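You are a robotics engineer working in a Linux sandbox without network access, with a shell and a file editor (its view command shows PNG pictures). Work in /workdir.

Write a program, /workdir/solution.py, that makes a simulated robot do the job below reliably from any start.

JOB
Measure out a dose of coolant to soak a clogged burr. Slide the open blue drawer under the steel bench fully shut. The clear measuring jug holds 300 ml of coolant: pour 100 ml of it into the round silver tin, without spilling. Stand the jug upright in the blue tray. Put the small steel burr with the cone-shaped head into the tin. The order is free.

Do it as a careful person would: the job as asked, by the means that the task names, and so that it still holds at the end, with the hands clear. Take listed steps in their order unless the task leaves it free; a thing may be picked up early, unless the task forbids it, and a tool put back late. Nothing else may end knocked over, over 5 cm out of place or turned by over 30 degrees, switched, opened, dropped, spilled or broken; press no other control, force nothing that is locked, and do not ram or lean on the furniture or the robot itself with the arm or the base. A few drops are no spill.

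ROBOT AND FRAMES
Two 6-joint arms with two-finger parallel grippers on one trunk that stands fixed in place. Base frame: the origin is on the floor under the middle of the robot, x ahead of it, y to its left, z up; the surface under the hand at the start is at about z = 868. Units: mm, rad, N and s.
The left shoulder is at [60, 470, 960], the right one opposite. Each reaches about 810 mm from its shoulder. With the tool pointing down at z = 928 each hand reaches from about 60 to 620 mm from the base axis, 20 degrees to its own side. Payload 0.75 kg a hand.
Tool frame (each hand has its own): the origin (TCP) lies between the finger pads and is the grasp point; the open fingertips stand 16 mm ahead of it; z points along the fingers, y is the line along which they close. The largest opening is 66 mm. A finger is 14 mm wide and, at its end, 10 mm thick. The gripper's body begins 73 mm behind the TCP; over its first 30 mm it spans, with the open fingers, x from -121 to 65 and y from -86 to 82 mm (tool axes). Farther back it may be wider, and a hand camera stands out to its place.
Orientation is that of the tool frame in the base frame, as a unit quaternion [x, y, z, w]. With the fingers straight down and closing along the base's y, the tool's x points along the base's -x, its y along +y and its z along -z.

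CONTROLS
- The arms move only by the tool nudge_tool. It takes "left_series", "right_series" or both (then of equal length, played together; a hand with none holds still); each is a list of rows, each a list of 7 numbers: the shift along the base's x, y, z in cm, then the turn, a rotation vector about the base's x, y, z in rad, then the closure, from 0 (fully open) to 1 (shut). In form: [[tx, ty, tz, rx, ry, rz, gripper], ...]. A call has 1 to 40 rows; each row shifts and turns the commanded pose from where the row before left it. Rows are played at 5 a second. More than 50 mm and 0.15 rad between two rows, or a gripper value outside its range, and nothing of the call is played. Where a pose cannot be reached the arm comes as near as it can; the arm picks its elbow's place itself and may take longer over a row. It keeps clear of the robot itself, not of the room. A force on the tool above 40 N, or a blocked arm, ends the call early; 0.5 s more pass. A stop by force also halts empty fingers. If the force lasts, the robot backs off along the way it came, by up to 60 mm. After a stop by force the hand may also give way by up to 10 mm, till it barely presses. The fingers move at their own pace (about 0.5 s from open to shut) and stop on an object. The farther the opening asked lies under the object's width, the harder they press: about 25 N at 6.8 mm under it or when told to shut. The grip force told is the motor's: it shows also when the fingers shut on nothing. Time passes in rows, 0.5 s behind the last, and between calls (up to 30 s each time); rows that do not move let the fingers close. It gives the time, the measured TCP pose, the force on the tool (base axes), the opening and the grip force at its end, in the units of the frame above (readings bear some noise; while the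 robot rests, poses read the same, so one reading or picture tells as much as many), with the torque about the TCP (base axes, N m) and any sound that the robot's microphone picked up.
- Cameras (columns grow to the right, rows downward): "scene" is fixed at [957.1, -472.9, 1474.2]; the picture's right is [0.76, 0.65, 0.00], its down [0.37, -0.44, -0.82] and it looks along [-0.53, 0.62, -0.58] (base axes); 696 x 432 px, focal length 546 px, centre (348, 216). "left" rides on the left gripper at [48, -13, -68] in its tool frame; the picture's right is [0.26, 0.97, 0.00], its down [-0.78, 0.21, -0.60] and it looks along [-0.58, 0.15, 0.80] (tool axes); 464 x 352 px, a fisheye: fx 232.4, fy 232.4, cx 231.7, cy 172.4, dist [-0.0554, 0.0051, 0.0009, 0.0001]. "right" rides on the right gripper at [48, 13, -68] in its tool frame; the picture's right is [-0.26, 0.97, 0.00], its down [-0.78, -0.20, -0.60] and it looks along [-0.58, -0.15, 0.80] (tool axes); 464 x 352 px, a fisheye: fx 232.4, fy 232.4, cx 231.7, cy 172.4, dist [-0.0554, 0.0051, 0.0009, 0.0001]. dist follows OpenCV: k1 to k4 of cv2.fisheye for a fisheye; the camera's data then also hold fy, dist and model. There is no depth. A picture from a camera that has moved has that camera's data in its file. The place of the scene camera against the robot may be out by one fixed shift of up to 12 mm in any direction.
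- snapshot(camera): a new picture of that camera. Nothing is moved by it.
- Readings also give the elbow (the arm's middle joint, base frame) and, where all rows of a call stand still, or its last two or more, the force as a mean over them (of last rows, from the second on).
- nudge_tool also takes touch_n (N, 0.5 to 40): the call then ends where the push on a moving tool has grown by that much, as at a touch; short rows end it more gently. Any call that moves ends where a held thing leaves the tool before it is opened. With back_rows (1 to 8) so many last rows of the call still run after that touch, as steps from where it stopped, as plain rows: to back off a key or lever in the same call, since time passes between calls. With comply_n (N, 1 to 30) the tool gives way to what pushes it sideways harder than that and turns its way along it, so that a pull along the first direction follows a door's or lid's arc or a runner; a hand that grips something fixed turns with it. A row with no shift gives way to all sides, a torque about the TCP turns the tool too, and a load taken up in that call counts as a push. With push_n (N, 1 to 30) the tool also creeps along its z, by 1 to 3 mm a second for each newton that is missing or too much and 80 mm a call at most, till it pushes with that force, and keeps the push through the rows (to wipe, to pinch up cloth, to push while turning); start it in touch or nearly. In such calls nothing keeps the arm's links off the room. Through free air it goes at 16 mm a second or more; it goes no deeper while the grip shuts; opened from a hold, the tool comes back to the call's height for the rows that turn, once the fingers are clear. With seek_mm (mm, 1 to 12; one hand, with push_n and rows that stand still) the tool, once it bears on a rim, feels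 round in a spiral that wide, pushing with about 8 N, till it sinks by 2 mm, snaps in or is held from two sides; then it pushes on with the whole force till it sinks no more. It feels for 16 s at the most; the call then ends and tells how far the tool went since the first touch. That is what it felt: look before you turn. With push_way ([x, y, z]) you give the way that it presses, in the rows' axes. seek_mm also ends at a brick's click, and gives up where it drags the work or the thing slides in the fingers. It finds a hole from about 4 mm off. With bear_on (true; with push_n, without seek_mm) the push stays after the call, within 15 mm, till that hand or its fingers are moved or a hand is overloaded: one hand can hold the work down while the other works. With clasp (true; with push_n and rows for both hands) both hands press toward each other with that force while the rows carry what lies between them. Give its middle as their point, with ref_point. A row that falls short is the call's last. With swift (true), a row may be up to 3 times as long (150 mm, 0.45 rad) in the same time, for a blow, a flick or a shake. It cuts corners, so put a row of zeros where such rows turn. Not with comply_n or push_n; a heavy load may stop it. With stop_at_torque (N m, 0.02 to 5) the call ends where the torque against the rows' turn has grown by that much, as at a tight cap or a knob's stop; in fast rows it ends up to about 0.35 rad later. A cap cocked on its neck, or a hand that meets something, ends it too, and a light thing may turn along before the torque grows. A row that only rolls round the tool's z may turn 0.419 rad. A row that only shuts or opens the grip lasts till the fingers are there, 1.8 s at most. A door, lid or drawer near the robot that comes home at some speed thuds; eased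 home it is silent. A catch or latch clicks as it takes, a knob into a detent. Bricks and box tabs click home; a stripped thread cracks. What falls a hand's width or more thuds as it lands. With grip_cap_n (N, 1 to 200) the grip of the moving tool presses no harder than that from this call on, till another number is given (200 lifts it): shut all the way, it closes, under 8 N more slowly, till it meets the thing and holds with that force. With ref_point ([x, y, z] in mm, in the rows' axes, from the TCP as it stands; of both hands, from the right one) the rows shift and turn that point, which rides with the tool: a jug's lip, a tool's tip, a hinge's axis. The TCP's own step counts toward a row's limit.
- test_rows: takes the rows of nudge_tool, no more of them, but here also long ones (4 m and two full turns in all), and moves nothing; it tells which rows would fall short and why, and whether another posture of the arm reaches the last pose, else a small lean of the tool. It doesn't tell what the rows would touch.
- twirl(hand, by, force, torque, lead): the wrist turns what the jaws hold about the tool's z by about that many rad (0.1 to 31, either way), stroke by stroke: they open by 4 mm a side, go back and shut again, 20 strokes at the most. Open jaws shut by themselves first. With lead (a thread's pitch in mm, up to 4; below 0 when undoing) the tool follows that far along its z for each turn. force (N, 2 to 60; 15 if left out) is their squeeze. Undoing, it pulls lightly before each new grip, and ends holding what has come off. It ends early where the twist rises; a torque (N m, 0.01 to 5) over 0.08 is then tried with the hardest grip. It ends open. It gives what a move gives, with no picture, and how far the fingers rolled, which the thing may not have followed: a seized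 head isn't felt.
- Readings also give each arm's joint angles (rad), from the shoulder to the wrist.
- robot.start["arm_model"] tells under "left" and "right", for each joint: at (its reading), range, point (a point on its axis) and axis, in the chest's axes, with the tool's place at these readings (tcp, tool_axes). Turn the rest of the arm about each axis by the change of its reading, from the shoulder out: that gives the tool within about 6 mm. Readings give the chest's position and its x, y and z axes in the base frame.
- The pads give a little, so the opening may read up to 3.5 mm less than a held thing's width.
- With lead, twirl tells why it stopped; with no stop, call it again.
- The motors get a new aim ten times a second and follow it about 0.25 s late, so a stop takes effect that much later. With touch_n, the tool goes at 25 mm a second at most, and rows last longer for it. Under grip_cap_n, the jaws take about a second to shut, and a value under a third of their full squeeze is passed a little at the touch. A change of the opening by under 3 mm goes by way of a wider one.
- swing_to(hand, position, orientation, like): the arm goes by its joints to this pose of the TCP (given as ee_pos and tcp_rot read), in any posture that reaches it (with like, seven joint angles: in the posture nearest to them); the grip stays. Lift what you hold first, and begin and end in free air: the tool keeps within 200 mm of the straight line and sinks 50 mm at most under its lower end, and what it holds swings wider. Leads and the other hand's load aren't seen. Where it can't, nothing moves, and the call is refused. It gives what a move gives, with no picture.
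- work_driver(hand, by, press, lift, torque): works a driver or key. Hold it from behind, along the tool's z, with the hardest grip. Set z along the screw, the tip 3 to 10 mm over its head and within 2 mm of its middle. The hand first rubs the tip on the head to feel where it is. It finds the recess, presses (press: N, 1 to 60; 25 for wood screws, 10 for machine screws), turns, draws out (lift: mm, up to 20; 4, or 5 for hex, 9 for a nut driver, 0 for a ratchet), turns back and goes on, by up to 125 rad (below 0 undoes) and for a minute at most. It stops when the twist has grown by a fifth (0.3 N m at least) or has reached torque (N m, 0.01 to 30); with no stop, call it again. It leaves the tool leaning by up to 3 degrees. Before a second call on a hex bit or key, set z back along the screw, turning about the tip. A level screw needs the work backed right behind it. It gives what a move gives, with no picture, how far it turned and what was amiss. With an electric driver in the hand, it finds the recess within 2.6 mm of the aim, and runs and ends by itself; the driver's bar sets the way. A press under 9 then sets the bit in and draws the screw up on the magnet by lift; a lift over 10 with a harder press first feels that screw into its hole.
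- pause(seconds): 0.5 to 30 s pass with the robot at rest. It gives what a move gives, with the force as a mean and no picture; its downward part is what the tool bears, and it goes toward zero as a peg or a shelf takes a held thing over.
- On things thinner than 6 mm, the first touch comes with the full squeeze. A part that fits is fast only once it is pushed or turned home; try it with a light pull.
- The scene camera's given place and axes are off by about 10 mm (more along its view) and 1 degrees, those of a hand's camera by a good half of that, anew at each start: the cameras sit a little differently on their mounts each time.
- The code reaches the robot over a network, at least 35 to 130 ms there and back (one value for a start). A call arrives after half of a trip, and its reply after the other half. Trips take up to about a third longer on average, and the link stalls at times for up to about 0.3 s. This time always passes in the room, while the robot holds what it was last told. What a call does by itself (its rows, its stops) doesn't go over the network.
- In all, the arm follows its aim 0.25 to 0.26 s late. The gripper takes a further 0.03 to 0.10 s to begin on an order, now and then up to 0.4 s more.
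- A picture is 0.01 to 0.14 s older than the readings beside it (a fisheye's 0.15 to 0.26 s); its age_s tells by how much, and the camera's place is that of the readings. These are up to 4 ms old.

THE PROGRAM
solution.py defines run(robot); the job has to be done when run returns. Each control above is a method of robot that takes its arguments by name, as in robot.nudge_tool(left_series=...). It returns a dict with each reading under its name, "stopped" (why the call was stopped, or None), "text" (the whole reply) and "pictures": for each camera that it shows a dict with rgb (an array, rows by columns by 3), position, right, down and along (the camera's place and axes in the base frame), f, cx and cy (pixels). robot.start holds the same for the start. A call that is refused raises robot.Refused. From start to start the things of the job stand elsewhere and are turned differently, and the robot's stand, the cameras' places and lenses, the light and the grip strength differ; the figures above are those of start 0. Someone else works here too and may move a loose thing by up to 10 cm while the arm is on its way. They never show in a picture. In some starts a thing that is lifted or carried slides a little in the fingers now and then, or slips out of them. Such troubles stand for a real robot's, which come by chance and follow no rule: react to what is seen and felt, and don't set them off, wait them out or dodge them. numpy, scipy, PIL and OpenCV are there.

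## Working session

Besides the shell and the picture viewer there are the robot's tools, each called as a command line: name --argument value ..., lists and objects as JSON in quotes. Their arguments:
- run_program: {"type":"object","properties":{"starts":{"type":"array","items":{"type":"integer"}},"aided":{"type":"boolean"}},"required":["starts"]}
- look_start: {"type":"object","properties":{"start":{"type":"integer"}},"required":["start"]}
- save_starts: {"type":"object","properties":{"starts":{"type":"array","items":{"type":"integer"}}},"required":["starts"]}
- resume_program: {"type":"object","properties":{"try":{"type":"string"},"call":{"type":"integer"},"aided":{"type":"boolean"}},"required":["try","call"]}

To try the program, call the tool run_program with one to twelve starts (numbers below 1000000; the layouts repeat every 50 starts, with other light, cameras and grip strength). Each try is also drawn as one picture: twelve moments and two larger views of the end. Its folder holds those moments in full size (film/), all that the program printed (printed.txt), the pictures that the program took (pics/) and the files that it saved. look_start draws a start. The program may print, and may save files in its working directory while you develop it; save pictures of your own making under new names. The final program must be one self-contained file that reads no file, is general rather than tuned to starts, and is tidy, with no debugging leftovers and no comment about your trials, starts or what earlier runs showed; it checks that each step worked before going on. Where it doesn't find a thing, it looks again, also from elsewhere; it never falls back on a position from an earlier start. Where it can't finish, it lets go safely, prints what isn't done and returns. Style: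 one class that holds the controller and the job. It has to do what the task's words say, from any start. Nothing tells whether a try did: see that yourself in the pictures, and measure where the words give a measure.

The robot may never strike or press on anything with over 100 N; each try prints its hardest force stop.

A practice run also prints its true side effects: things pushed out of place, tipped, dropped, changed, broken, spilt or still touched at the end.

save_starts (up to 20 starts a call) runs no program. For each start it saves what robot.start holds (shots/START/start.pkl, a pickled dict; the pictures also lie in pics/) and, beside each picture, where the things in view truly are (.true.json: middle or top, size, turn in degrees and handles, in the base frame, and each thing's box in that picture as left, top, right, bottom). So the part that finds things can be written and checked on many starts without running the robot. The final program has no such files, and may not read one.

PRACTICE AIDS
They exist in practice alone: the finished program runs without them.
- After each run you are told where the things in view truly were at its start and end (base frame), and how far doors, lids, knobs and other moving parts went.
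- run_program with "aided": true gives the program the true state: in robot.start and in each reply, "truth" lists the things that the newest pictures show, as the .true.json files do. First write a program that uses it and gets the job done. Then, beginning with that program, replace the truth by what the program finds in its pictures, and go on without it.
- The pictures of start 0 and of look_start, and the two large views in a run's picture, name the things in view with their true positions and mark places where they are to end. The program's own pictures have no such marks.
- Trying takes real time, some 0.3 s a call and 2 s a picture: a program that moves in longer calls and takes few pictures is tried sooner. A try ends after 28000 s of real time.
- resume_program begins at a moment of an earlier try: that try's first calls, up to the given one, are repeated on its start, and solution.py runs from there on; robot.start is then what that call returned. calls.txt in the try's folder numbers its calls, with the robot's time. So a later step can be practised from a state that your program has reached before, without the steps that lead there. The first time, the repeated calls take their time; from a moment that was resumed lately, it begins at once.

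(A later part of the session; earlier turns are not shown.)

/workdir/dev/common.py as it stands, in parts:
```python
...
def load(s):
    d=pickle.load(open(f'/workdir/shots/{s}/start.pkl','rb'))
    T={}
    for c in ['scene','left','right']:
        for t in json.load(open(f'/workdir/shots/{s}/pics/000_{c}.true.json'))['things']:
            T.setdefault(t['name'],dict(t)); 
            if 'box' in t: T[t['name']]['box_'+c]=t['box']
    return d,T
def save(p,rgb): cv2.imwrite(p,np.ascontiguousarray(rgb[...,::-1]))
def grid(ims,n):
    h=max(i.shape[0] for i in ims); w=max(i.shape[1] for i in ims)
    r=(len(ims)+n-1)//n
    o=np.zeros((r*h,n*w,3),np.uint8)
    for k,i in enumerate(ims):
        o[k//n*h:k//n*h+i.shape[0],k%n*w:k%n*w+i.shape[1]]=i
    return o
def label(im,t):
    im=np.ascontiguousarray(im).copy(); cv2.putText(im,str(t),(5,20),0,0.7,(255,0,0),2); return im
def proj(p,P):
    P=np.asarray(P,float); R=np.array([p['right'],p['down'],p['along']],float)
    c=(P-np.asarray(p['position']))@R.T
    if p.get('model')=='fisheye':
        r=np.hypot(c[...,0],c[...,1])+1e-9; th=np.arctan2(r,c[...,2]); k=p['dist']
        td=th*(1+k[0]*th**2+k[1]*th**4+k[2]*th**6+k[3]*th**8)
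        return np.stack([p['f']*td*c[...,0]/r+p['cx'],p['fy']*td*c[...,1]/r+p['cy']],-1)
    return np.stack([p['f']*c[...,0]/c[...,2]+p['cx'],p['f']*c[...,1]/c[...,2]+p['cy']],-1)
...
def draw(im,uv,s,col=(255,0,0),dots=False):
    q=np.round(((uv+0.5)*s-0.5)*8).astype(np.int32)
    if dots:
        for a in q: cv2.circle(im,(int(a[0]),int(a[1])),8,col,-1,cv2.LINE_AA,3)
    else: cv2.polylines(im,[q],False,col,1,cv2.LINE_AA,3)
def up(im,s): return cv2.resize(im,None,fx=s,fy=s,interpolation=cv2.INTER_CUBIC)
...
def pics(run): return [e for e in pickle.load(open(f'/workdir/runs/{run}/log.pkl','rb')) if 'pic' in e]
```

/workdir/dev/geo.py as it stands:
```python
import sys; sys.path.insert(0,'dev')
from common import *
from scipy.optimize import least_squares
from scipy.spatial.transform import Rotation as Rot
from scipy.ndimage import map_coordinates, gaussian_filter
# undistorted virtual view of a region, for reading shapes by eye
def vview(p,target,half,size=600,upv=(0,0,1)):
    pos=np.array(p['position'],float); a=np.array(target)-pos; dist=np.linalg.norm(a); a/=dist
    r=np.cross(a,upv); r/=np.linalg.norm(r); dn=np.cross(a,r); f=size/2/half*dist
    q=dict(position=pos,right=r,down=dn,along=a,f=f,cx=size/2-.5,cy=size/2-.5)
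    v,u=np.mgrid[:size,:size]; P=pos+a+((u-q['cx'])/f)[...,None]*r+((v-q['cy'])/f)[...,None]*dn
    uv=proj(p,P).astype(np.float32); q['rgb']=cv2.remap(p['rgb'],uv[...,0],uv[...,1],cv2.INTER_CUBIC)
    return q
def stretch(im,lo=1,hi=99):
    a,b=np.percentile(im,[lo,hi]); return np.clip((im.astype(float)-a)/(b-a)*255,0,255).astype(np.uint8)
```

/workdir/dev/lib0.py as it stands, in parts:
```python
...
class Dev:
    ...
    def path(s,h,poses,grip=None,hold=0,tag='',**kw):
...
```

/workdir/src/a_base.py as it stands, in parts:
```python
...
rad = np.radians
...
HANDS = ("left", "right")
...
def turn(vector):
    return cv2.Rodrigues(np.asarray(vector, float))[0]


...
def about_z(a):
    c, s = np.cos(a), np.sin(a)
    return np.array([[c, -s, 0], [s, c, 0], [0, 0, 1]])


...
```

View /workdir/runs/011_start7/film.png

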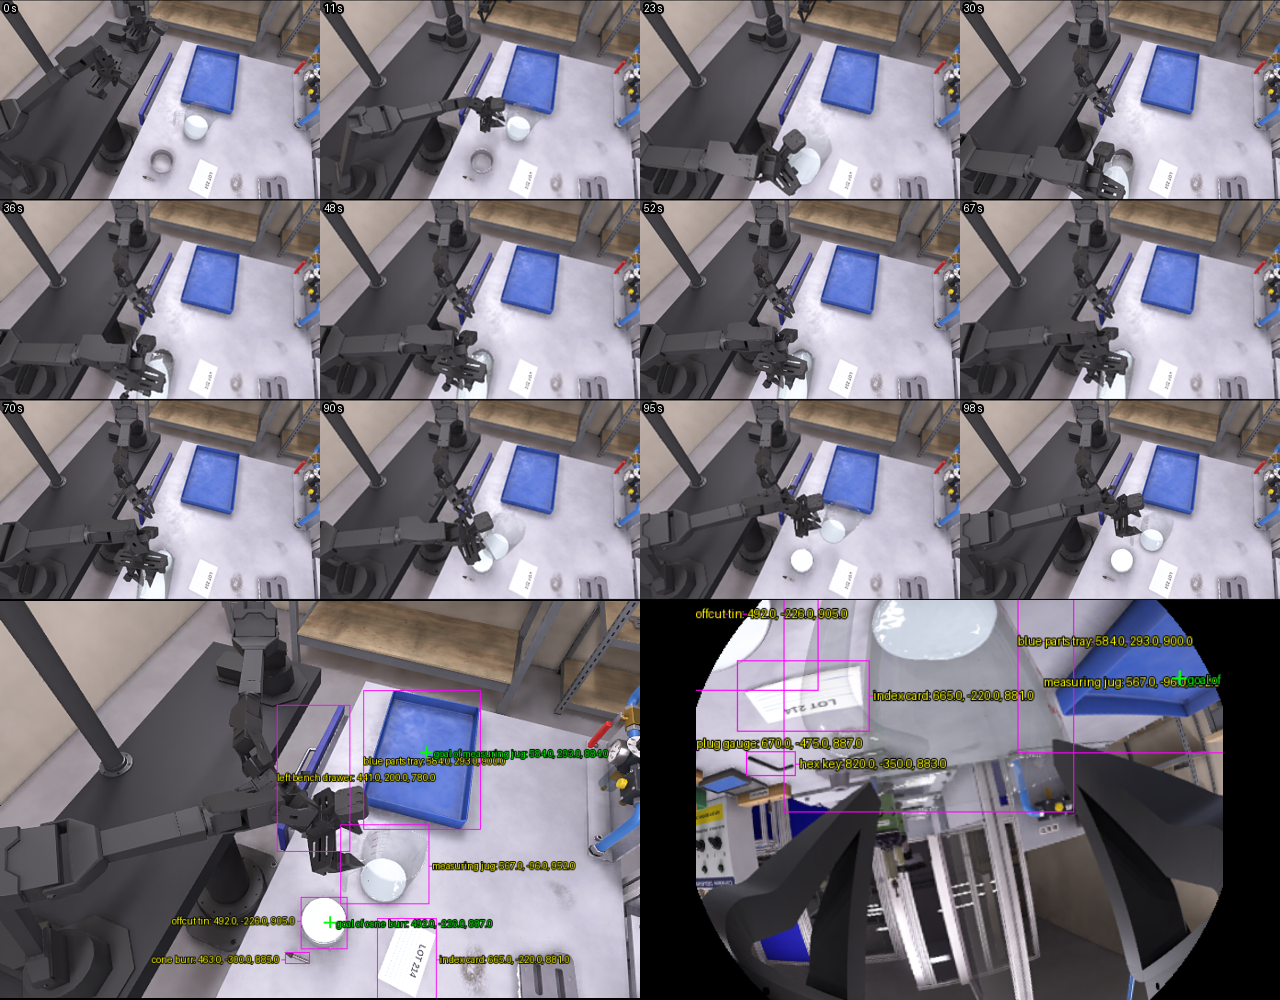

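View /workdir/dev/a.png

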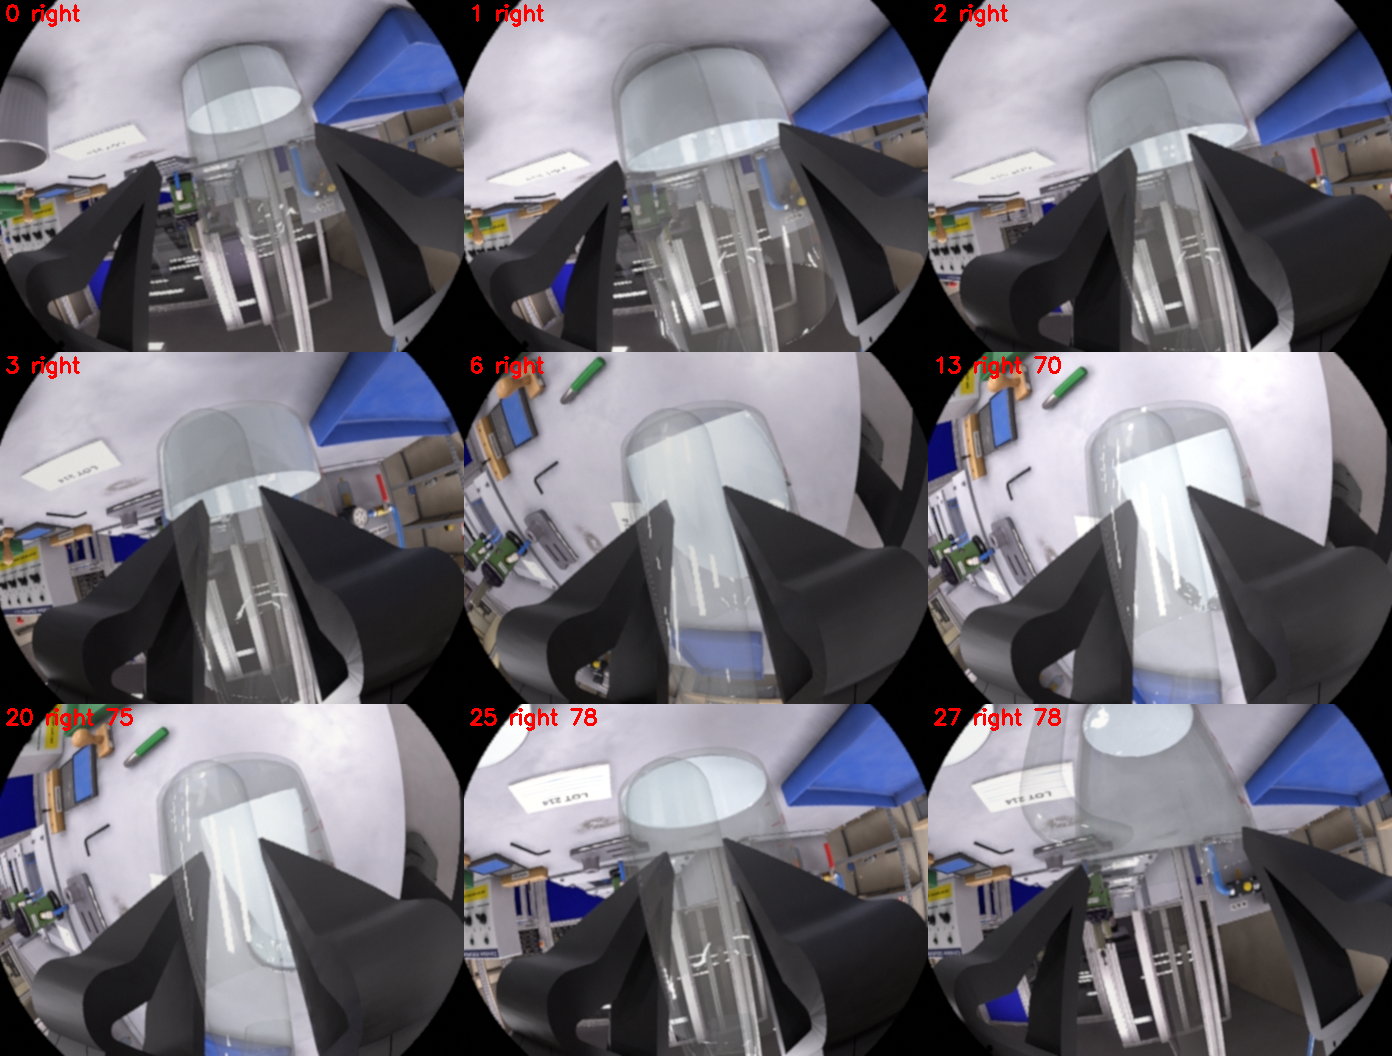

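View /workdir/dev/b.png

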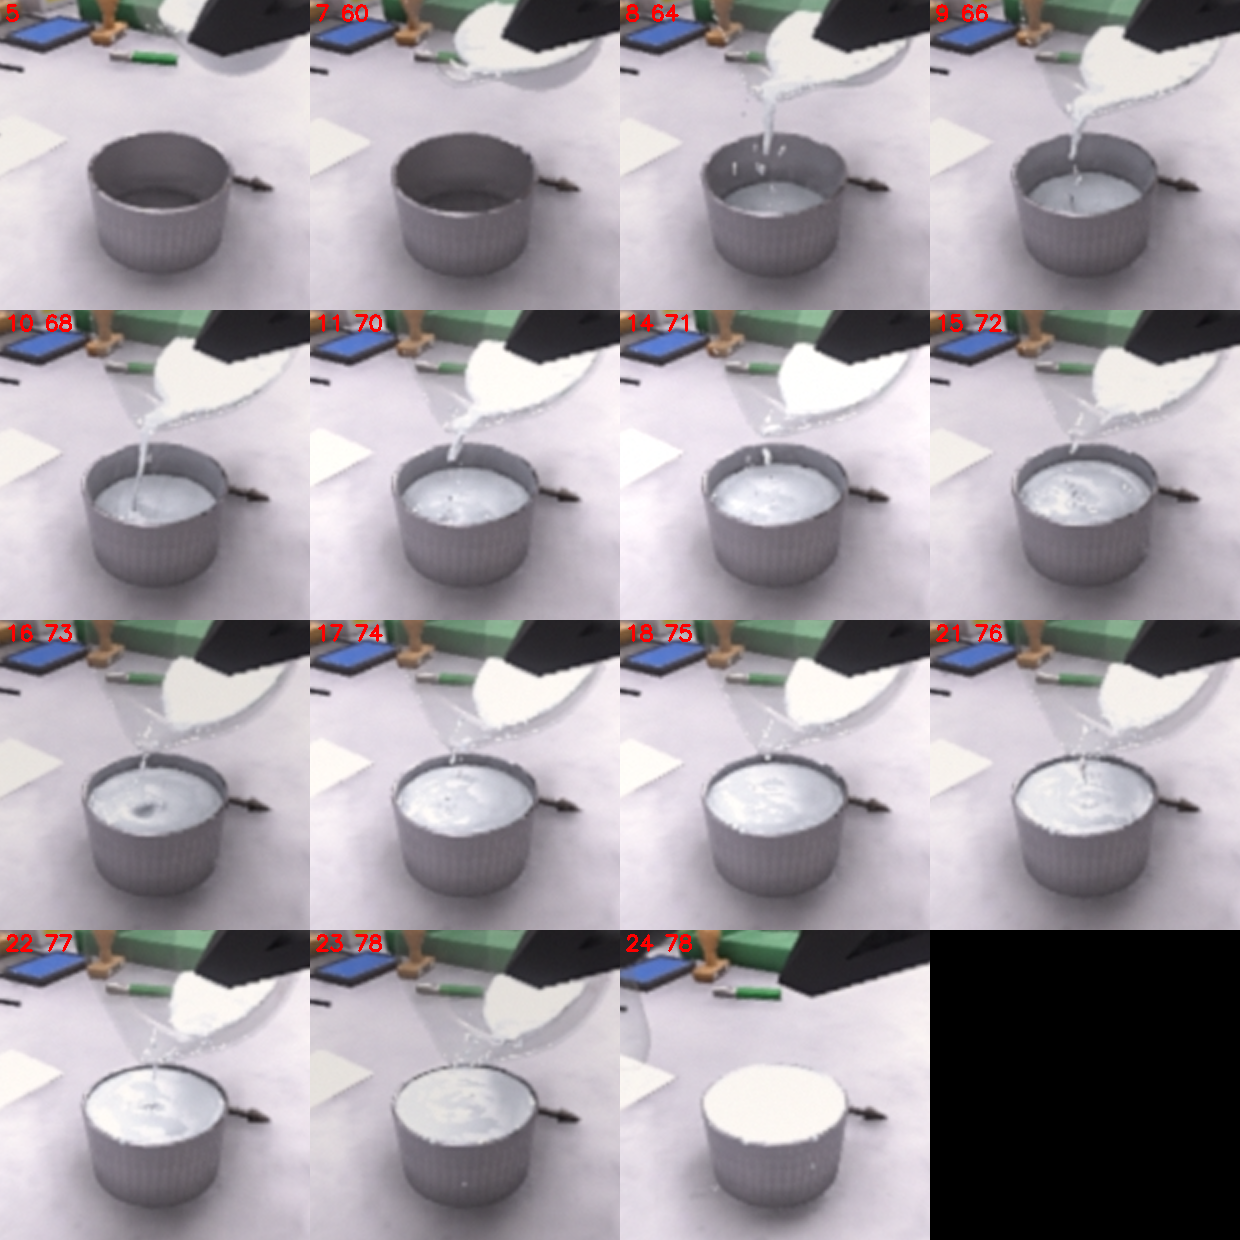

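```bash
cd /workdir
python -c "
import sys; sys.path.insert(0,'dev')
from geo import *
L=pics('011_start7')
e=L[5]
for k,t in e['T'].items(): print(t)
print({k:v for k,v in e['pic'].items() if k!='rgb'})
"; cat shots/3/pics/000_right.true.json | head -c 1500; ls runs/011_start7/pics | head
```

```text
{'name': 'left bench drawer', 'centre': [441.0, 200.0, 780.0], 'handles': [[262.0, 200.0, 800.0]], 'moves': 'slides', 'axis': [-1.0, 0.0, 0.0], 'now': 60.0, 'shut_open': [0.0, 360.0]}
{'name': 'measuring jug', 'centre': [501.0, -342.0, 1032.0], 'size': [173.0, 120.0, 145.0], 'yaw': -104.0, 'tilt': 54, 'foot_top_z': [908.0, 1156.0], 'handles': [[488.0, -386.0, 1098.0]]}
{'name': 'offcut tin', 'centre': [492.0, -226.0, 905.0], 'size': [90.0, 88.0, 50.0], 'yaw': -5.0, 'tilt': 0, 'foot_top_z': [880.0, 930.0]}
{'name': 'raw tray', 'top': [584.0, 293.0, 884.0], 'size': [392.0, 242.0], 'yaw': -86.0}
{'name': 'cone burr', 'centre': [463.0, -300.0, 885.0], 'size': [11.0, 11.0, 50.0], 'yaw': -90.0, 'tilt': 86, 'foot_top_z': [878.0, 892.0]}
{'name': 'hex key', 'centre': [820.0, -350.0, 883.0], 'size': [96.0, 38.0, 6.0], 'yaw': 10.0, 'tilt': 0, 'foot_top_z': [880.0, 886.0], 'handles': [[813.0, -367.0, 883.0]]}
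{'name': 'blue parts tray', 'centre': [584.0, 293.0, 900.0], 'size': [400.0, 250.0, 40.0], 'yaw': -86.0, 'tilt': 0, 'foot_top_z': [880.0, 920.0]}
{'name': 'index card', 'centre': [665.0, -220.0, 881.0], 'size': [127.0, 76.0, 2.0], 'yaw': -96.0, 'tilt': 0, 'foot_top_z': [880.0, 882.0]}
{'name': 'spanner', 'centre': [500.0, 180.0, 754.0], 'size': [235.0, 44.0, 12.0], 'yaw': 6.0, 'tilt': 1, 'foot_top_z': [747.0, 762.0], 'handles': [[501.0, 179.0, 754.0]]}
{'name': 'raw casting', 'centre': [925.0, -200.0, 903.0], 'size': [170.0, 100.0, 46.0], 'yaw': -82.0, 'tilt': 0, 'foot_top_z': [880.0, 926.0]}
{'name': 'plug gauge', 'centre': [670.0, -475.0, 887.0], 'size': [16.0, 14.0, 85.0], 'yaw': -70.0, 'tilt': 90, 'foot_top_z': [880.0, 894.0]}
{'name': 'rubber stamp', 'centre': [760.0, -525.0, 919.0], 'size': [62.0, 32.0, 78.0], 'yaw': -80.0, 'tilt': 0, 'foot_top_z': [880.0, 958.0], 'handles': [[760.0, -525.0, 941.0]]}
{'name': 'ink pad', 'centre': [868.0, -485.0, 888.0], 'size': [110.0, 144.0, 16.0], 'yaw': -90.0, 'tilt': 0, 'foot_top_z': [880.0, 896.0]}
{'name': 'right bench drawer', 'centre': [501.0, -660.0, 780.0], 'handles': [[322.0, -660.0, 800.0]], 'moves': 'slides', 'axis': [-1.0, 0.0, 0.0], 'now': 0.0, 'shut_open': [0.0, 360.0]}
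{'position': array([ 371.3,  -34.2, 1082.5]), 'right': array([ 0.3143, -0.5088,  0.8015]), 'down': array([-0.9191, -0.3742,  0.1229]), 'along': array([ 0.2374, -0.7754, -0.5852]), 'f': 232.4, 'cx': 231.7, 'cy': 172.4, 'fy': 232.4, 'dist': array([-0.0554,  0.0051,  0.0009,  0.0001]), 'model': 'fisheye', 'age_s': 0.248}
{"time_s": 0.0, "things": [{"name": "left bench drawer", "centre": [491.0, 100.0, 780.0], "handles": [[312.0, 100.0, 800.0]], "moves": "slides", "axis": [-1.0, 0.0, 0.0], "now": 60.0, "shut_open": [0.0, 360.0], "box": [266, 24, 467, 141]}, {"name": "measuring jug", "centre": [637.0, -110.0, 952.0], "size": [173.0, 120.0, 145.0], "yaw": 135.0, "tilt": 0, "foot_top_z": [880.0, 1025.0], "handles": [[580.0, -53.0, 960.0]], "box": [272, 205, 357, 298]}, {"name": "offcut tin", "centre": [552.0, -318.0, 905.0], "size": [90.0, 88.0, 50.0], "yaw": -86.0, "tilt": 0, "foot_top_z": [880.0, 930.0], "box": [172, 191, 221, 242]}, {"name": "raw tray", "top": [670.0, 243.0, 884.0], "size": [392.0, 242.0], "yaw": 161.0}, {"name": "cone burr", "centre": [513.0, -400.0, 885.0], "size": [11.0, 11.0, 50.0], "yaw": -90.0, "tilt": 86, "foot_top_z": [878.0, 892.0]}, {"name": "blue parts tray", "centre": [670.0, 243.0, 900.0], "size": [400.0, 250.0, 40.0], "yaw": 161.0, "tilt": 0, "foot_top_z": [880.0, 920.0], "box": [355, 116, 446, 262]}, {"name": "hex key", "centre": [440.0, -30.0, 751.0], "size": [74.0, 29.0, 4.0], "yaw": -90.0, "tilt": 0, "foot_top_z": [749.0, 753.0], "handles": [[428.0, -23.0, 751.0]], "box": [305, 98, 338, 116]}]}000_left.json
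000_left.png
000_right.json
000_right.png
000_scene.json
000_scene.png
006_right.json
006_right.png
009_right.json
009_right.png
```

```bash
cd /workdir && cat > dev/boxfit.py <<'E'
import sys; sys.path.insert(0,'dev')
from geo import *
exec(open('src/a_base.py').read())
np.set_printoptions(precision=1,suppress=True,linewidth=200)
def corners(t):
    s=np.array(t['size'])/2; R=about_z(rad(t['yaw']))
    return np.array(t['centre'])+np.array([[i,j,k] for i in(-1,1) for j in(-1,1) for k in(-1,1)])*s@R.T
def moved(p,x):
    q=dict(p); R=turn(x[3:]); q['position']=np.array(p['position'])+x[:3]
    for k in('right','down','along'): q[k]=R@np.array(p[k])
    return q
out=[]
for s in range(40):
    d,T=load(s); line=f'{s:2d}'
    for c in('left','right','scene'):
        p=d['pictures'][c]; th=[t for t in json.load(open(f'shots/{s}/pics/000_{c}.true.json'))['things'] if 'box' in t and t.get('tilt')==0 and len(t.get('size',[]))==3]
        def res(x):
            q=moved(p,x); r=[]
            for t in th:
                uv=proj(q,corners(t)); r+=list(np.r_[uv.min(0),uv.max(0)]-t['box'])
            return np.r_[r,x[:3]/15,x[3:]/0.1]
        f=least_squares(res,np.zeros(6),loss='soft_l1',x_scale=[1,1,1,.01,.01,.01])
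        line+=f' | {c[0]} n={len(th)} rms={np.sqrt(np.mean(f.fun[:-6]**2)):.1f} {f.x[:3].round()} {np.degrees(f.x[3:])}'
    print(line)
E
python dev/boxfit.py
```

```text
 0 | l n=2 rms=9.1 [-15.  -9.   3.] [ 4.5 -5.4 -7.3] | r n=3 rms=4.7 [-70.  17. -77.] [-2.5 -9.6  0.2] | s n=2 rms=12.0 [  6. -22. 184.] [-4.1 -4.9 -2.5]
 1 | l n=4 rms=5.7 [ -6. -33.   6.] [ 4.9 -0.1 -0.3] | r n=4 rms=16.4 [ 5. 85. 59.] [ -6.6   4.5 -13.1] | s n=3 rms=13.3 [101.  47.  -1.] [0.7 6.8 0.2]
 2 | l n=2 rms=6.1 [ 15. 150.   1.] [-13.9   2.4  -6.7] | r n=3 rms=8.4 [-4. 93. 28.] [-5.6 -1.2 -9.1] | s n=2 rms=9.0 [  3.  -1. 171.] [-3.3 -0.6 -1.4]
 3 | l n=2 rms=11.7 [58. 20. 10.] [-1.4  4.7 -7.4] | r n=4 rms=10.9 [-10.   4.  -1.] [-0.1 -0.7  2.8] | s n=3 rms=8.2 [ 24.  51. 140.] [-6.4  1.2  2. ]
 4 | l n=3 rms=16.7 [-24.   5. -26.] [ 1.3 -7.5  1.2] | r n=4 rms=12.6 [-3. 77.  7.] [-8.8  2.9 -8.6] | s n=3 rms=4.6 [ 5.  9. 31.] [0.6 0.6 0.5]
 5 | l n=3 rms=16.8 [-82.  -5. -50.] [ 0.2 -9.3  3.7] | r n=2 rms=9.4 [-66.   9. -46.] [-7.3 -6.9 -0.5] | s n=2 rms=2.6 [-1.  2.  3.] [-0.4  0.8  0.6]
 6 | l n=3 rms=4.1 [-22.  -7.  -2.] [0.6 0.4 3.1] | r n=4 rms=8.3 [-13.  26.  27.] [ 0.9  3.9 -6.6] | s n=3 rms=4.0 [25.  2. 18.] [ 2.   2.1 -0.6]
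 7 | l n=4 rms=18.2 [-20.  -3.  16.] [ 0.2 -0.3  2.1] | r n=4 rms=19.8 [-12.  16.  -4.] [ 1.3  0.2 -5.8] | s n=3 rms=4.8 [11.  5. 62.] [-1.9  0.   0.3]
 8 | l n=2 rms=14.7 [-18. 162. -21.] [ -9.9  -8.4 -15. ] | r n=2 rms=3.4 [-37.  10.  20.] [ 1.3 -2.   0.1] | s n=2 rms=11.6 [ -6.  -5. 126.] [-2.6 -0.1 -5.6]
 9 | l n=3 rms=5.7 [-37.  -4.  -0.] [ 1.8 -5.4 -1.6] | r n=4 rms=6.3 [ -2. -21.   2.] [ 0.2 -0.1  5.9] | s n=3 rms=2.6 [50. 29. 33.] [-1.   5.6 -1.7]
10 | l n=3 rms=2.5 [ -5. -24.  -2.] [ 3.6 -0.8  3.2] | r n=4 rms=10.4 [-6. 51. 24.] [-4.2  0.  -5. ] | s n=3 rms=6.9 [ 9. 17. 20.] [0.1 0.7 0.8]
11 | l n=2 rms=20.8 [-38. -10. -20.] [ 4.6 -9.  -1.8] | r n=3 rms=6.5 [-70.  86. -13.] [ -8.5  -9.4 -10.6] | s n=2 rms=2.7 [ 7.  0. 67.] [-3.5  0.3  0.4]
12 | l n=3 rms=13.9 [-21.  -3.  -2.] [ 3.9 -4.3 -2.7] | r n=4 rms=7.3 [-16.  39. -15.] [-1.9 -5.3 -0. ] | s n=3 rms=3.1 [14. -1.  7.] [-0.7  0.2 -0.5]
13 | l n=2 rms=4.1 [-46.  -9.  -3.] [ 1.4 -1.4 -3.4] | r n=2 rms=3.6 [-32. -20. -20.] [-2.4 -2.2  0.6] | s n=2 rms=3.6 [24. -5. 28.] [-1.4  1.2 -0.7]
14 | l n=2 rms=30.4 [121.  18. -30.] [-1.9  9.   2.4] | r n=4 rms=10.0 [-19.  -2.  36.] [ 2.2  1.5 -4.7] | s n=3 rms=8.2 [ 21.  98. 109.] [-7.   1.3  0.2]
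15 | l n=4 rms=14.8 [-16.   6. -19.] [-1.  -4.1  1.9] | r n=4 rms=14.7 [-7. 57.  6.] [-4.3  2.1 -6.1] | s n=3 rms=4.9 [ 12. -28.  41.] [-1.   3.2 -0.5]
16 | l n=3 rms=2.4 [ -5. -31. -24.] [ 4.2 -5.8  3.7] | r n=4 rms=7.7 [-3. 72. 55.] [-4.2  2.2 -8.3] | s n=3 rms=6.4 [65. 18. 19.] [-1.4  3.4 -0. ]
17 | l n=3 rms=13.1 [ 7. -2. 26.] [ 0.8  2.1 -1.9] | r n=3 rms=16.7 [-33.  44.  32.] [-2.9 -1.1 -2.3] | s n=3 rms=10.5 [ 6. 18.  5.] [ 0.1  0.8 -0.1]
18 | l n=2 rms=7.3 [-130.   19.  -83.] [ -1.2 -17.1  -1.4] | r n=3 rms=12.7 [-81. -79. -62.] [  8.  -14.8   3.2] | s n=2 rms=1.6 [  2.  11. 216.] [ 6.7 -0.1 -1.6]
19 | l n=2 rms=8.4 [ -1. -14.  -9.] [ 6.7 -3.8 -9.3] | r n=3 rms=3.0 [-9. -5. -2.] [0.6 0.9 0.1] | s n=2 rms=5.1 [-5. 17. 11.] [1.2 6.6 5.7]
20 | l n=2 rms=11.5 [-80.   0.  17.] [  5.4  -5.8 -11.9] | r n=2 rms=4.2 [-68.   8.  24.] [ 2.1 -1.4  0. ] | s n=2 rms=9.6 [-2. -9. 53.] [ 0.3  0.7 -4. ]
21 | l n=4 rms=14.3 [-16.  -4.  11.] [ 2.9 -0.3  2.1] | r n=4 rms=7.0 [ 6. 72. 17.] [-5.9  1.6 -6.5] | s n=3 rms=3.7 [ 7. 19. 19.] [-0.2 -0.1 -1.1]
22 | l n=2 rms=10.9 [-107.    9. -110.] [  2.2 -16.6  -9.4] | r n=3 rms=7.8 [-33. 194.  -9.] [-14.4  -1.6 -15.3] | s n=2 rms=9.5 [ -1.  -8. 154.] [-1.8 -1.1  0.1]
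23 | l n=3 rms=12.4 [-94.   8. -42.] [  1.5 -13.3   0.4] | r n=3 rms=6.3 [-14.  75.   5.] [-4.8 -0.6 -6.6] | s n=2 rms=6.8 [  0.  -3. 134.] [-5.1 -1.3  1.7]
24 | l n=3 rms=17.6 [ 6.  1. 15.] [0.5 1.9 0.7] | r n=3 rms=5.2 [-15.  22.   1.] [ 1.5  0.9 -4.3] | s n=2 rms=12.8 [  93. -205.   -3.] [ 9.5  3.4 -6. ]
25 | l n=4 rms=18.0 [-21.  42.   9.] [-4.  -2.9 -4.6] | r n=3 rms=6.2 [-4. 52. 44.] [ 4.9  5.5 -6.7] | s n=3 rms=10.9 [ 14.  24. -10.] [-0.8  2.1  0.8]
26 | l n=3 rms=11.8 [-88.  -4. -37.] [  2.6 -12.2  -6.3] | r n=3 rms=7.5 [-94. 115. -35.] [-6.7 -9.7 -7.8] | s n=2 rms=6.5 [ 1. -3. 10.] [0.  1.3 0.5]
27 | l n=2 rms=23.8 [ 7. -2. -0.] [-3.4  1.7  0.3] | r n=4 rms=14.3 [-29.  22.  33.] [ 0.4  0.2 -4.1] | s n=3 rms=8.1 [ 8. 61. 94.] [-5.  -0.8 -0.5]
28 | l n=3 rms=7.4 [-180. -135. -227.] [ 12.5 -35.7   7.4] | r n=3 rms=10.1 [-102.   92.  -13.] [-7.5 -5.7 -5. ] | s n=2 rms=7.5 [  8. -12.  26.] [-0.3  1.3 -1.4]
29 | l n=4 rms=12.7 [-5. 14.  7.] [-0.4 -1.3 -4.7] | r n=3 rms=14.3 [-37.  78.   9.] [ 1.  -0.4 -9. ] | s n=3 rms=4.0 [ 7.  6. 64.] [-1.5  2.1 -1. ]
30 | l n=3 rms=13.0 [-108.  -42.  -67.] [  6.5 -11.7  -3.1] | r n=3 rms=6.6 [-64.  95. -72.] [ -6.5 -11.2 -10.5] | s n=2 rms=1.9 [  8. 140. 251.] [ 5.2 -1.6 -1.6]
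31 | l n=2 rms=15.8 [-164.  -74. -130.] [ 16.8 -25.6  -2.4] | r n=3 rms=7.8 [-144.  -22. -138.] [  0.6 -25.6   2.5] | s n=2 rms=7.5 [ 1. -3.  9.] [-0.4 -0.9  0.4]
32 | l n=4 rms=20.8 [-6.  0. 15.] [ 1.8 -1.4  0.4] | r n=4 rms=10.0 [-14.   8. -16.] [ 0.2 -3.6 -4.5] | s n=3 rms=2.3 [  8. -10.  24.] [-0.6  0.5 -0.3]
33 | l n=3 rms=13.9 [-29. -22.  19.] [ 0.5 -3.8 -4.4] | r n=4 rms=5.3 [-17.  18.   9.] [-4.4 -0.8  0.9] | s n=3 rms=2.7 [  3. -10.  -1.] [-0.4  1.9  0.2]
34 | l n=2 rms=8.0 [-4. 64. 12.] [ -2.9  -9.4 -10.3] | r n=3 rms=6.7 [-54.  -1. -25.] [ -1.6 -10.9   1.5] | s n=2 rms=5.8 [  0. -28.  54.] [-2.3 -0.4 -1.1]
35 | l n=4 rms=13.3 [-35.  25.   9.] [-5.6 -1.9 -2.5] | r n=4 rms=9.9 [ -1. -17.  36.] [-4.6  0.3  6.1] | s n=4 rms=4.6 [32. 13. 17.] [ 0.7  2.7 -0.1]
36 | l n=3 rms=18.9 [-2.  7. 47.] [-2.1  2.6 -2.2] | r n=3 rms=4.1 [-16.  41. -11.] [-2.9 -3.6 -4.5] | s n=2 rms=16.2 [ 43. -39.  57.] [ 1.8 -0.6  0.2]
37 | l n=3 rms=9.9 [ -9.  -2. -14.] [-3.3 -3.1  2.4] | r n=4 rms=17.0 [-22.  20.  -0.] [ 4.3 -1.4 -5. ] | s n=3 rms=5.0 [  5. -20.  33.] [-0.9  1.4 -1. ]
38 | l n=4 rms=16.2 [-29.  20.  -0.] [-1.6 -5.1  1.7] | r n=4 rms=10.0 [-18.  45.  -5.] [-2.9 -4.2 -7.1] | s n=3 rms=3.8 [11.  5.  6.] [-0.3  1.8 -0.3]
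39 | l n=2 rms=8.8 [-116.   35.  -11.] [  2.  -14.2 -15.3] | r n=4 rms=14.3 [-26.  -9.   6.] [-2.  -0.6  1.4] | s n=3 rms=9.0 [ 16.  -3. 112.] [-2.5 -0.8 -1.2]
```

```bash
cd /workdir && python -c "
import sys; sys.path.insert(0,'dev')
from geo import *
ims=[]
for s in [2,14,17,39,31,27]:
    d,T=load(s); j=T['measuring jug']
    for c in ('right','scene'):
        ims.append(label(vview(d['pictures'][c],j['centre'],125,340)['rgb'],f'{s} {c} {j[\"yaw\"]}'))
save('dev/a.png',grid(ims,4))
"; ls runs/*/log.pkl; python - <<'E'
import sys; sys.path.insert(0,'/workdir/dev')
from common import *
for r in ['004_start7','005_start7','006_start7','007_start7','008_start7','009_start7','009_start12']:
    try: print(r,[(e.get('cam')) for e in pics(r)])
    except Exception as e: print(r,e)
E
```

```text
runs/004_start7/log.pkl
runs/005_start7/log.pkl
runs/007_start7/log.pkl
runs/008_start7/log.pkl
runs/010_start7/log.pkl
runs/011_start7/log.pkl
004_start7 ['right', 'right', 'right', 'right', 'right', 'right', 'right', 'right', 'right']
005_start7 ['right', 'right', 'scene', 'right', 'scene', 'right', 'scene', 'scene', 'scene', 'right', 'right', 'scene', 'right', 'scene', 'right', 'scene', 'scene', 'scene', 'right', 'right', 'scene', 'right', 'scene', 'right', 'scene', 'scene', 'scene']
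006_start7 [Errno 2] No such file or directory: '/workdir/runs/006_start7/log.pkl'
007_start7 []
008_start7 ['left', 'right', 'right', 'right', 'right', 'left', 'scene', 'scene', 'scene', 'scene', 'scene', 'scene', 'scene', 'scene', 'scene', 'scene', 'scene', 'scene', 'scene', 'scene', 'scene', 'scene', 'scene', 'scene', 'scene', 'scene', 'scene', 'scene', 'scene', 'scene', 'scene', 'scene', 'scene', 'scene', 'scene', 'scene', 'scene', 'scene', 'scene']
009_start7 [Errno 2] No such file or directory: '/workdir/runs/009_start7/log.pkl'
009_start12 [Errno 2] No such file or directory: '/workdir/runs/009_start12/log.pkl'
```

View /workdir/dev/a.png

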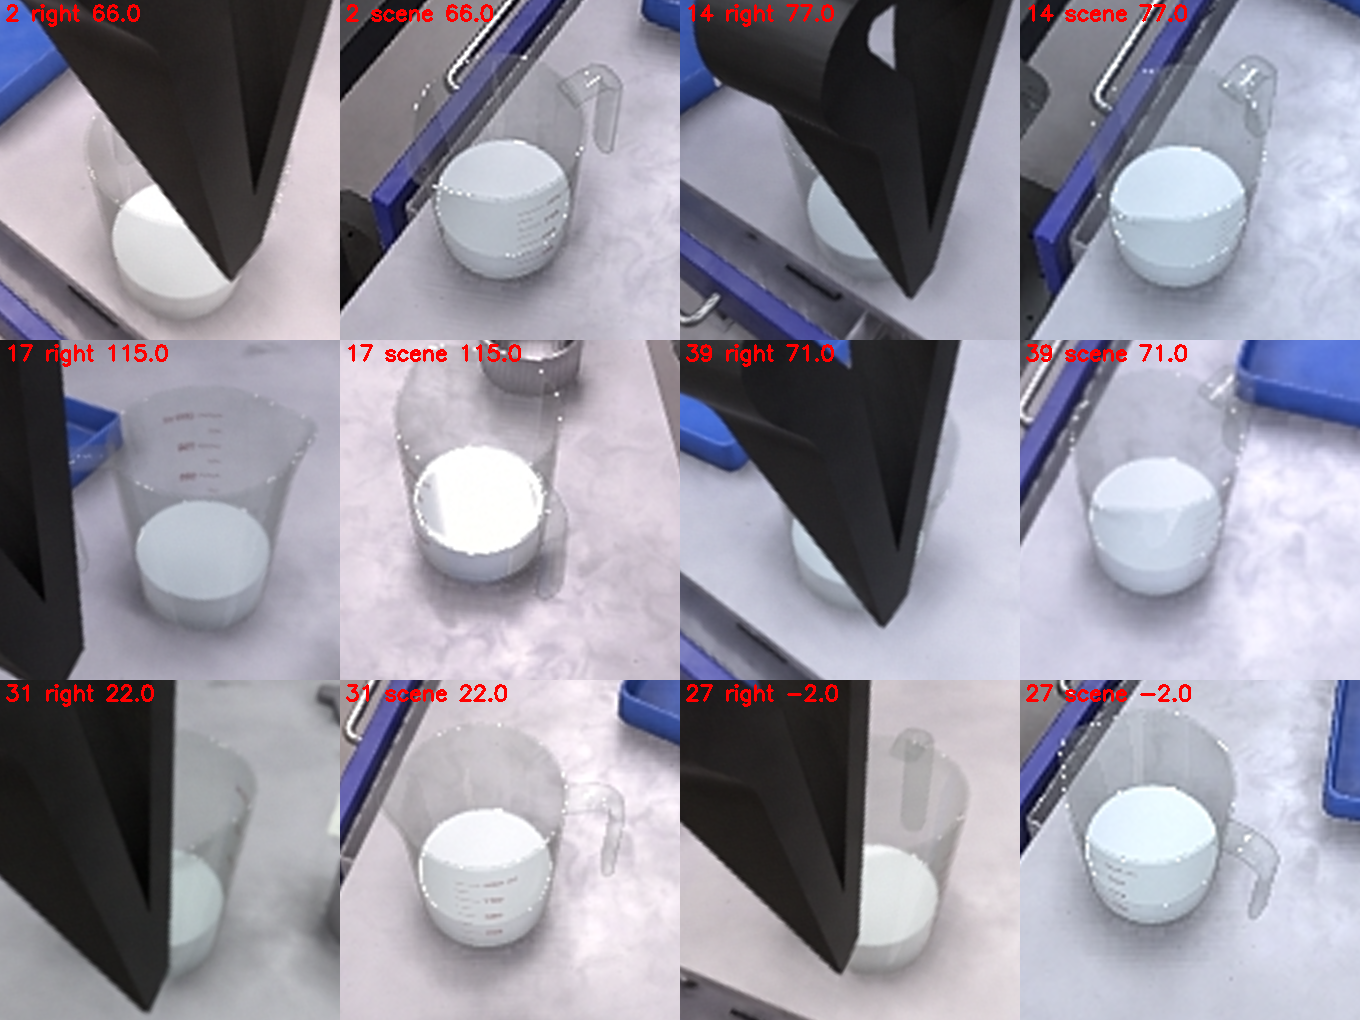

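```bash
cd /workdir && python -c "
import sys; sys.path.insert(0,'dev')
from geo import *
ims=[]
for s,c in [(2,'scene'),(17,'right'),(17,'scene'),(39,'scene'),(27,'right'),(31,'scene')]:
    d,T=load(s); j=T['measuring jug']
    p=dict(d['pictures'][c]); f=np.log(cv2.GaussianBlur(p['rgb'].astype(np.float32),(0,0),0.8)+8)
    g=f[...,1]-(f[...,0]+f[...,2])/2
    ims.append(label(vview(p,j['centre'],125,340)['rgb'],f'{s} {c} {j[\"yaw\"]}'))
    p['rgb']=np.dstack([g]*3); v=vview(p,j['centre'],125,340)['rgb']; m=np.median(v)
    ims.append(label(np.clip((v-m)*2000+100,0,255).astype(np.uint8),f'{m:.3f}'))
save('dev/a.png',grid(ims,4))
"
```

```text
(no output)
```

View /workdir/dev/a.png

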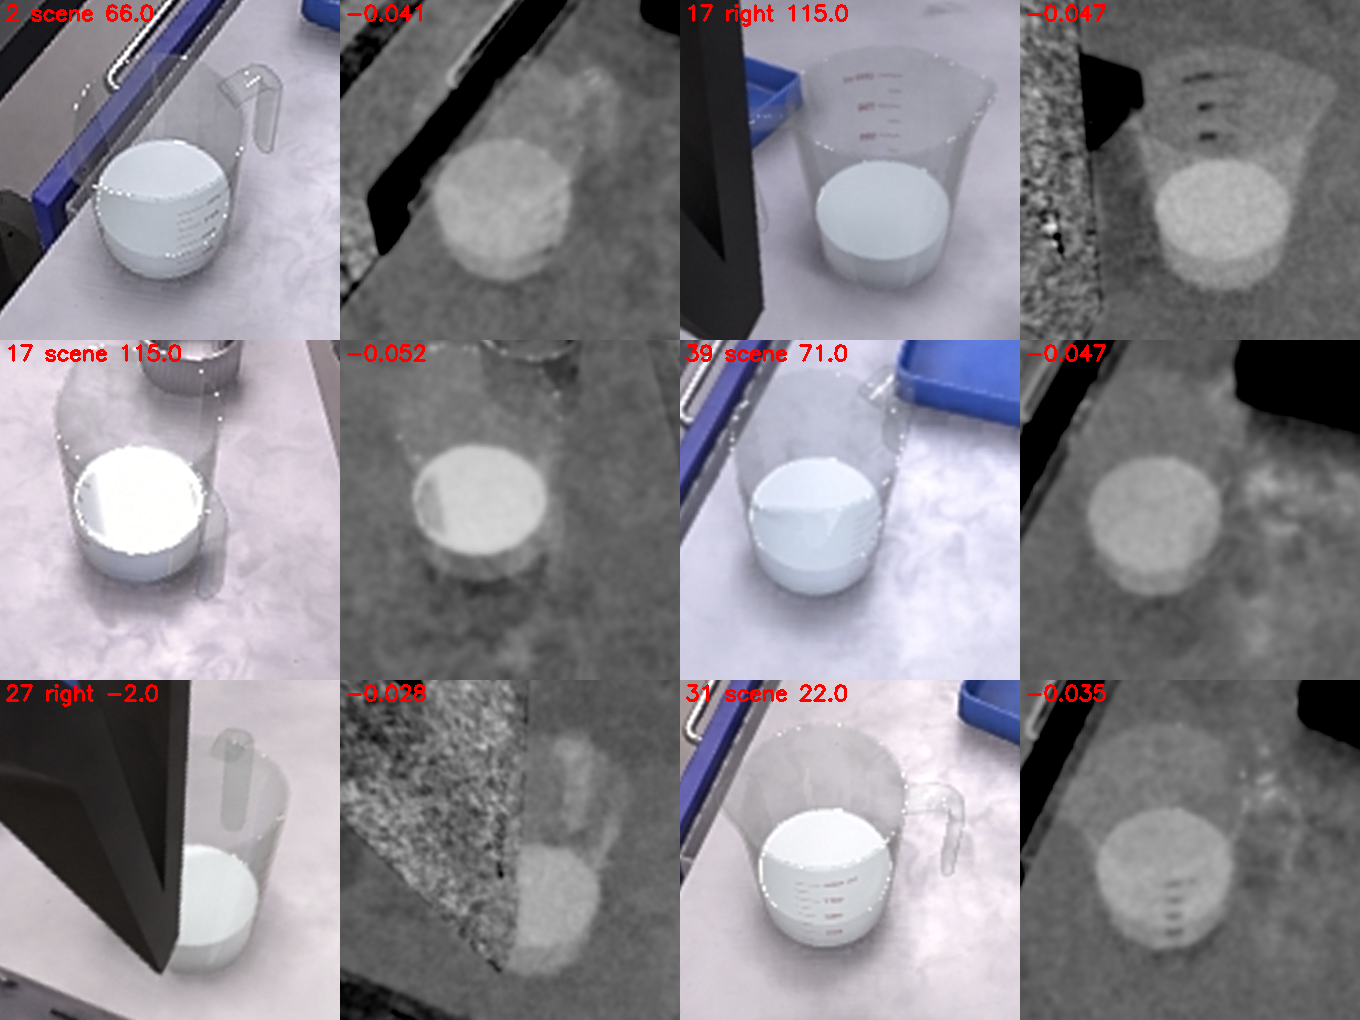

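```bash
cd /workdir && cat > dev/t1.py <<'E'
import sys; sys.path.insert(0,'dev')
from geo import *
exec(open('src/a_base.py').read())
np.set_printoptions(precision=2,suppress=True,linewidth=200)
ims=[]
for s in range(40):
    d,T=load(s)
    for h in HANDS:
        p=d['pictures'][h]; pos=np.array(d[h+'_ee_pos']); R=Rotation.from_quat(d[h+'_tcp_rot']).as_matrix()
        if s<6: print(s,h,R.T@(np.array(p['position'])-pos),R.T@p['along'],R.T@p['right'],p['f'],p['cx'],p['cy'],p['dist'],d[h+'_grip_width'])
        if s in (3,9,13):
            im=up(p['rgb'],3)
            for sg in(1,-1):
                for x in (6,-6):
                    P=np.linspace([x,sg*33,16],[x*28/6,sg*33,-65],20); draw(im,proj(p,pos+P@R.T),3,(255,0,0) if x>0 else (0,255,0))
                P=np.linspace([6,sg*35,16],[21,sg*58,-40],20); draw(im,proj(p,pos+P@R.T),3,(0,255,255))
            ims.append(im[250:750,250:1100] if h=='right' else im[250:750,290:1140])
save('dev/a.png',grid(ims,2))
E
python dev/t1.py
```

```text
0 left [ 47.1  -12.93 -67.35] [-0.58  0.15  0.8 ] [0.26 0.97 0.  ] 232.4 231.7 172.4 [-0.06  0.01  0.    0.  ] 66.1
0 right [ 46.5   12.83 -67.05] [-0.58 -0.15  0.8 ] [-0.25  0.97  0.  ] 232.4 231.7 172.4 [-0.06  0.01  0.    0.  ] 66.1
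1 left [ 48.52 -12.38 -67.77] [-0.58  0.15  0.8 ] [ 0.26  0.97 -0.  ] 232.4 231.7 172.4 [-0.06  0.01  0.    0.  ] 66.0
1 right [ 48.58  12.79 -67.09] [-0.58 -0.15  0.8 ] [-0.26  0.97 -0.  ] 232.4 231.7 172.4 [-0.06  0.01  0.    0.  ] 66.0
2 left [ 48.21 -12.22 -67.64] [-0.58  0.15  0.8 ] [0.25 0.97 0.  ] 232.4 231.7 172.4 [-0.06  0.01  0.    0.  ] 66.1
2 right [ 48.34  12.32 -67.44] [-0.58 -0.15  0.8 ] [-0.26  0.97  0.  ] 232.4 231.7 172.4 [-0.06  0.01  0.    0.  ] 66.0
3 left [ 48.   -12.2  -67.72] [-0.58  0.15  0.8 ] [ 0.26  0.97 -0.  ] 232.4 231.7 172.4 [-0.06  0.01  0.    0.  ] 66.0
3 right [ 48.53  12.9  -66.88] [-0.58 -0.15  0.8 ] [-0.26  0.97 -0.  ] 232.4 231.7 172.4 [-0.06  0.01  0.    0.  ] 66.3
4 left [ 47.78 -11.82 -67.84] [-0.58  0.15  0.8 ] [0.26 0.97 0.  ] 232.4 231.7 172.4 [-0.06  0.01  0.    0.  ] 65.9
4 right [ 48.33  13.37 -67.02] [-0.58 -0.15  0.8 ] [-0.26  0.97  0.  ] 232.4 231.7 172.4 [-0.06  0.01  0.    0.  ] 66.3
5 left [ 48.08 -12.52 -67.54] [-0.58  0.15  0.8 ] [ 0.26  0.97 -0.  ] 232.4 231.7 172.4 [-0.06  0.01  0.    0.  ] 66.1
5 right [ 48.68  12.62 -67.34] [-0.58 -0.15  0.8 ] [-0.26  0.97  0.  ] 232.4 231.7 172.4 [-0.06  0.01  0.    0.  ] 66.1
```

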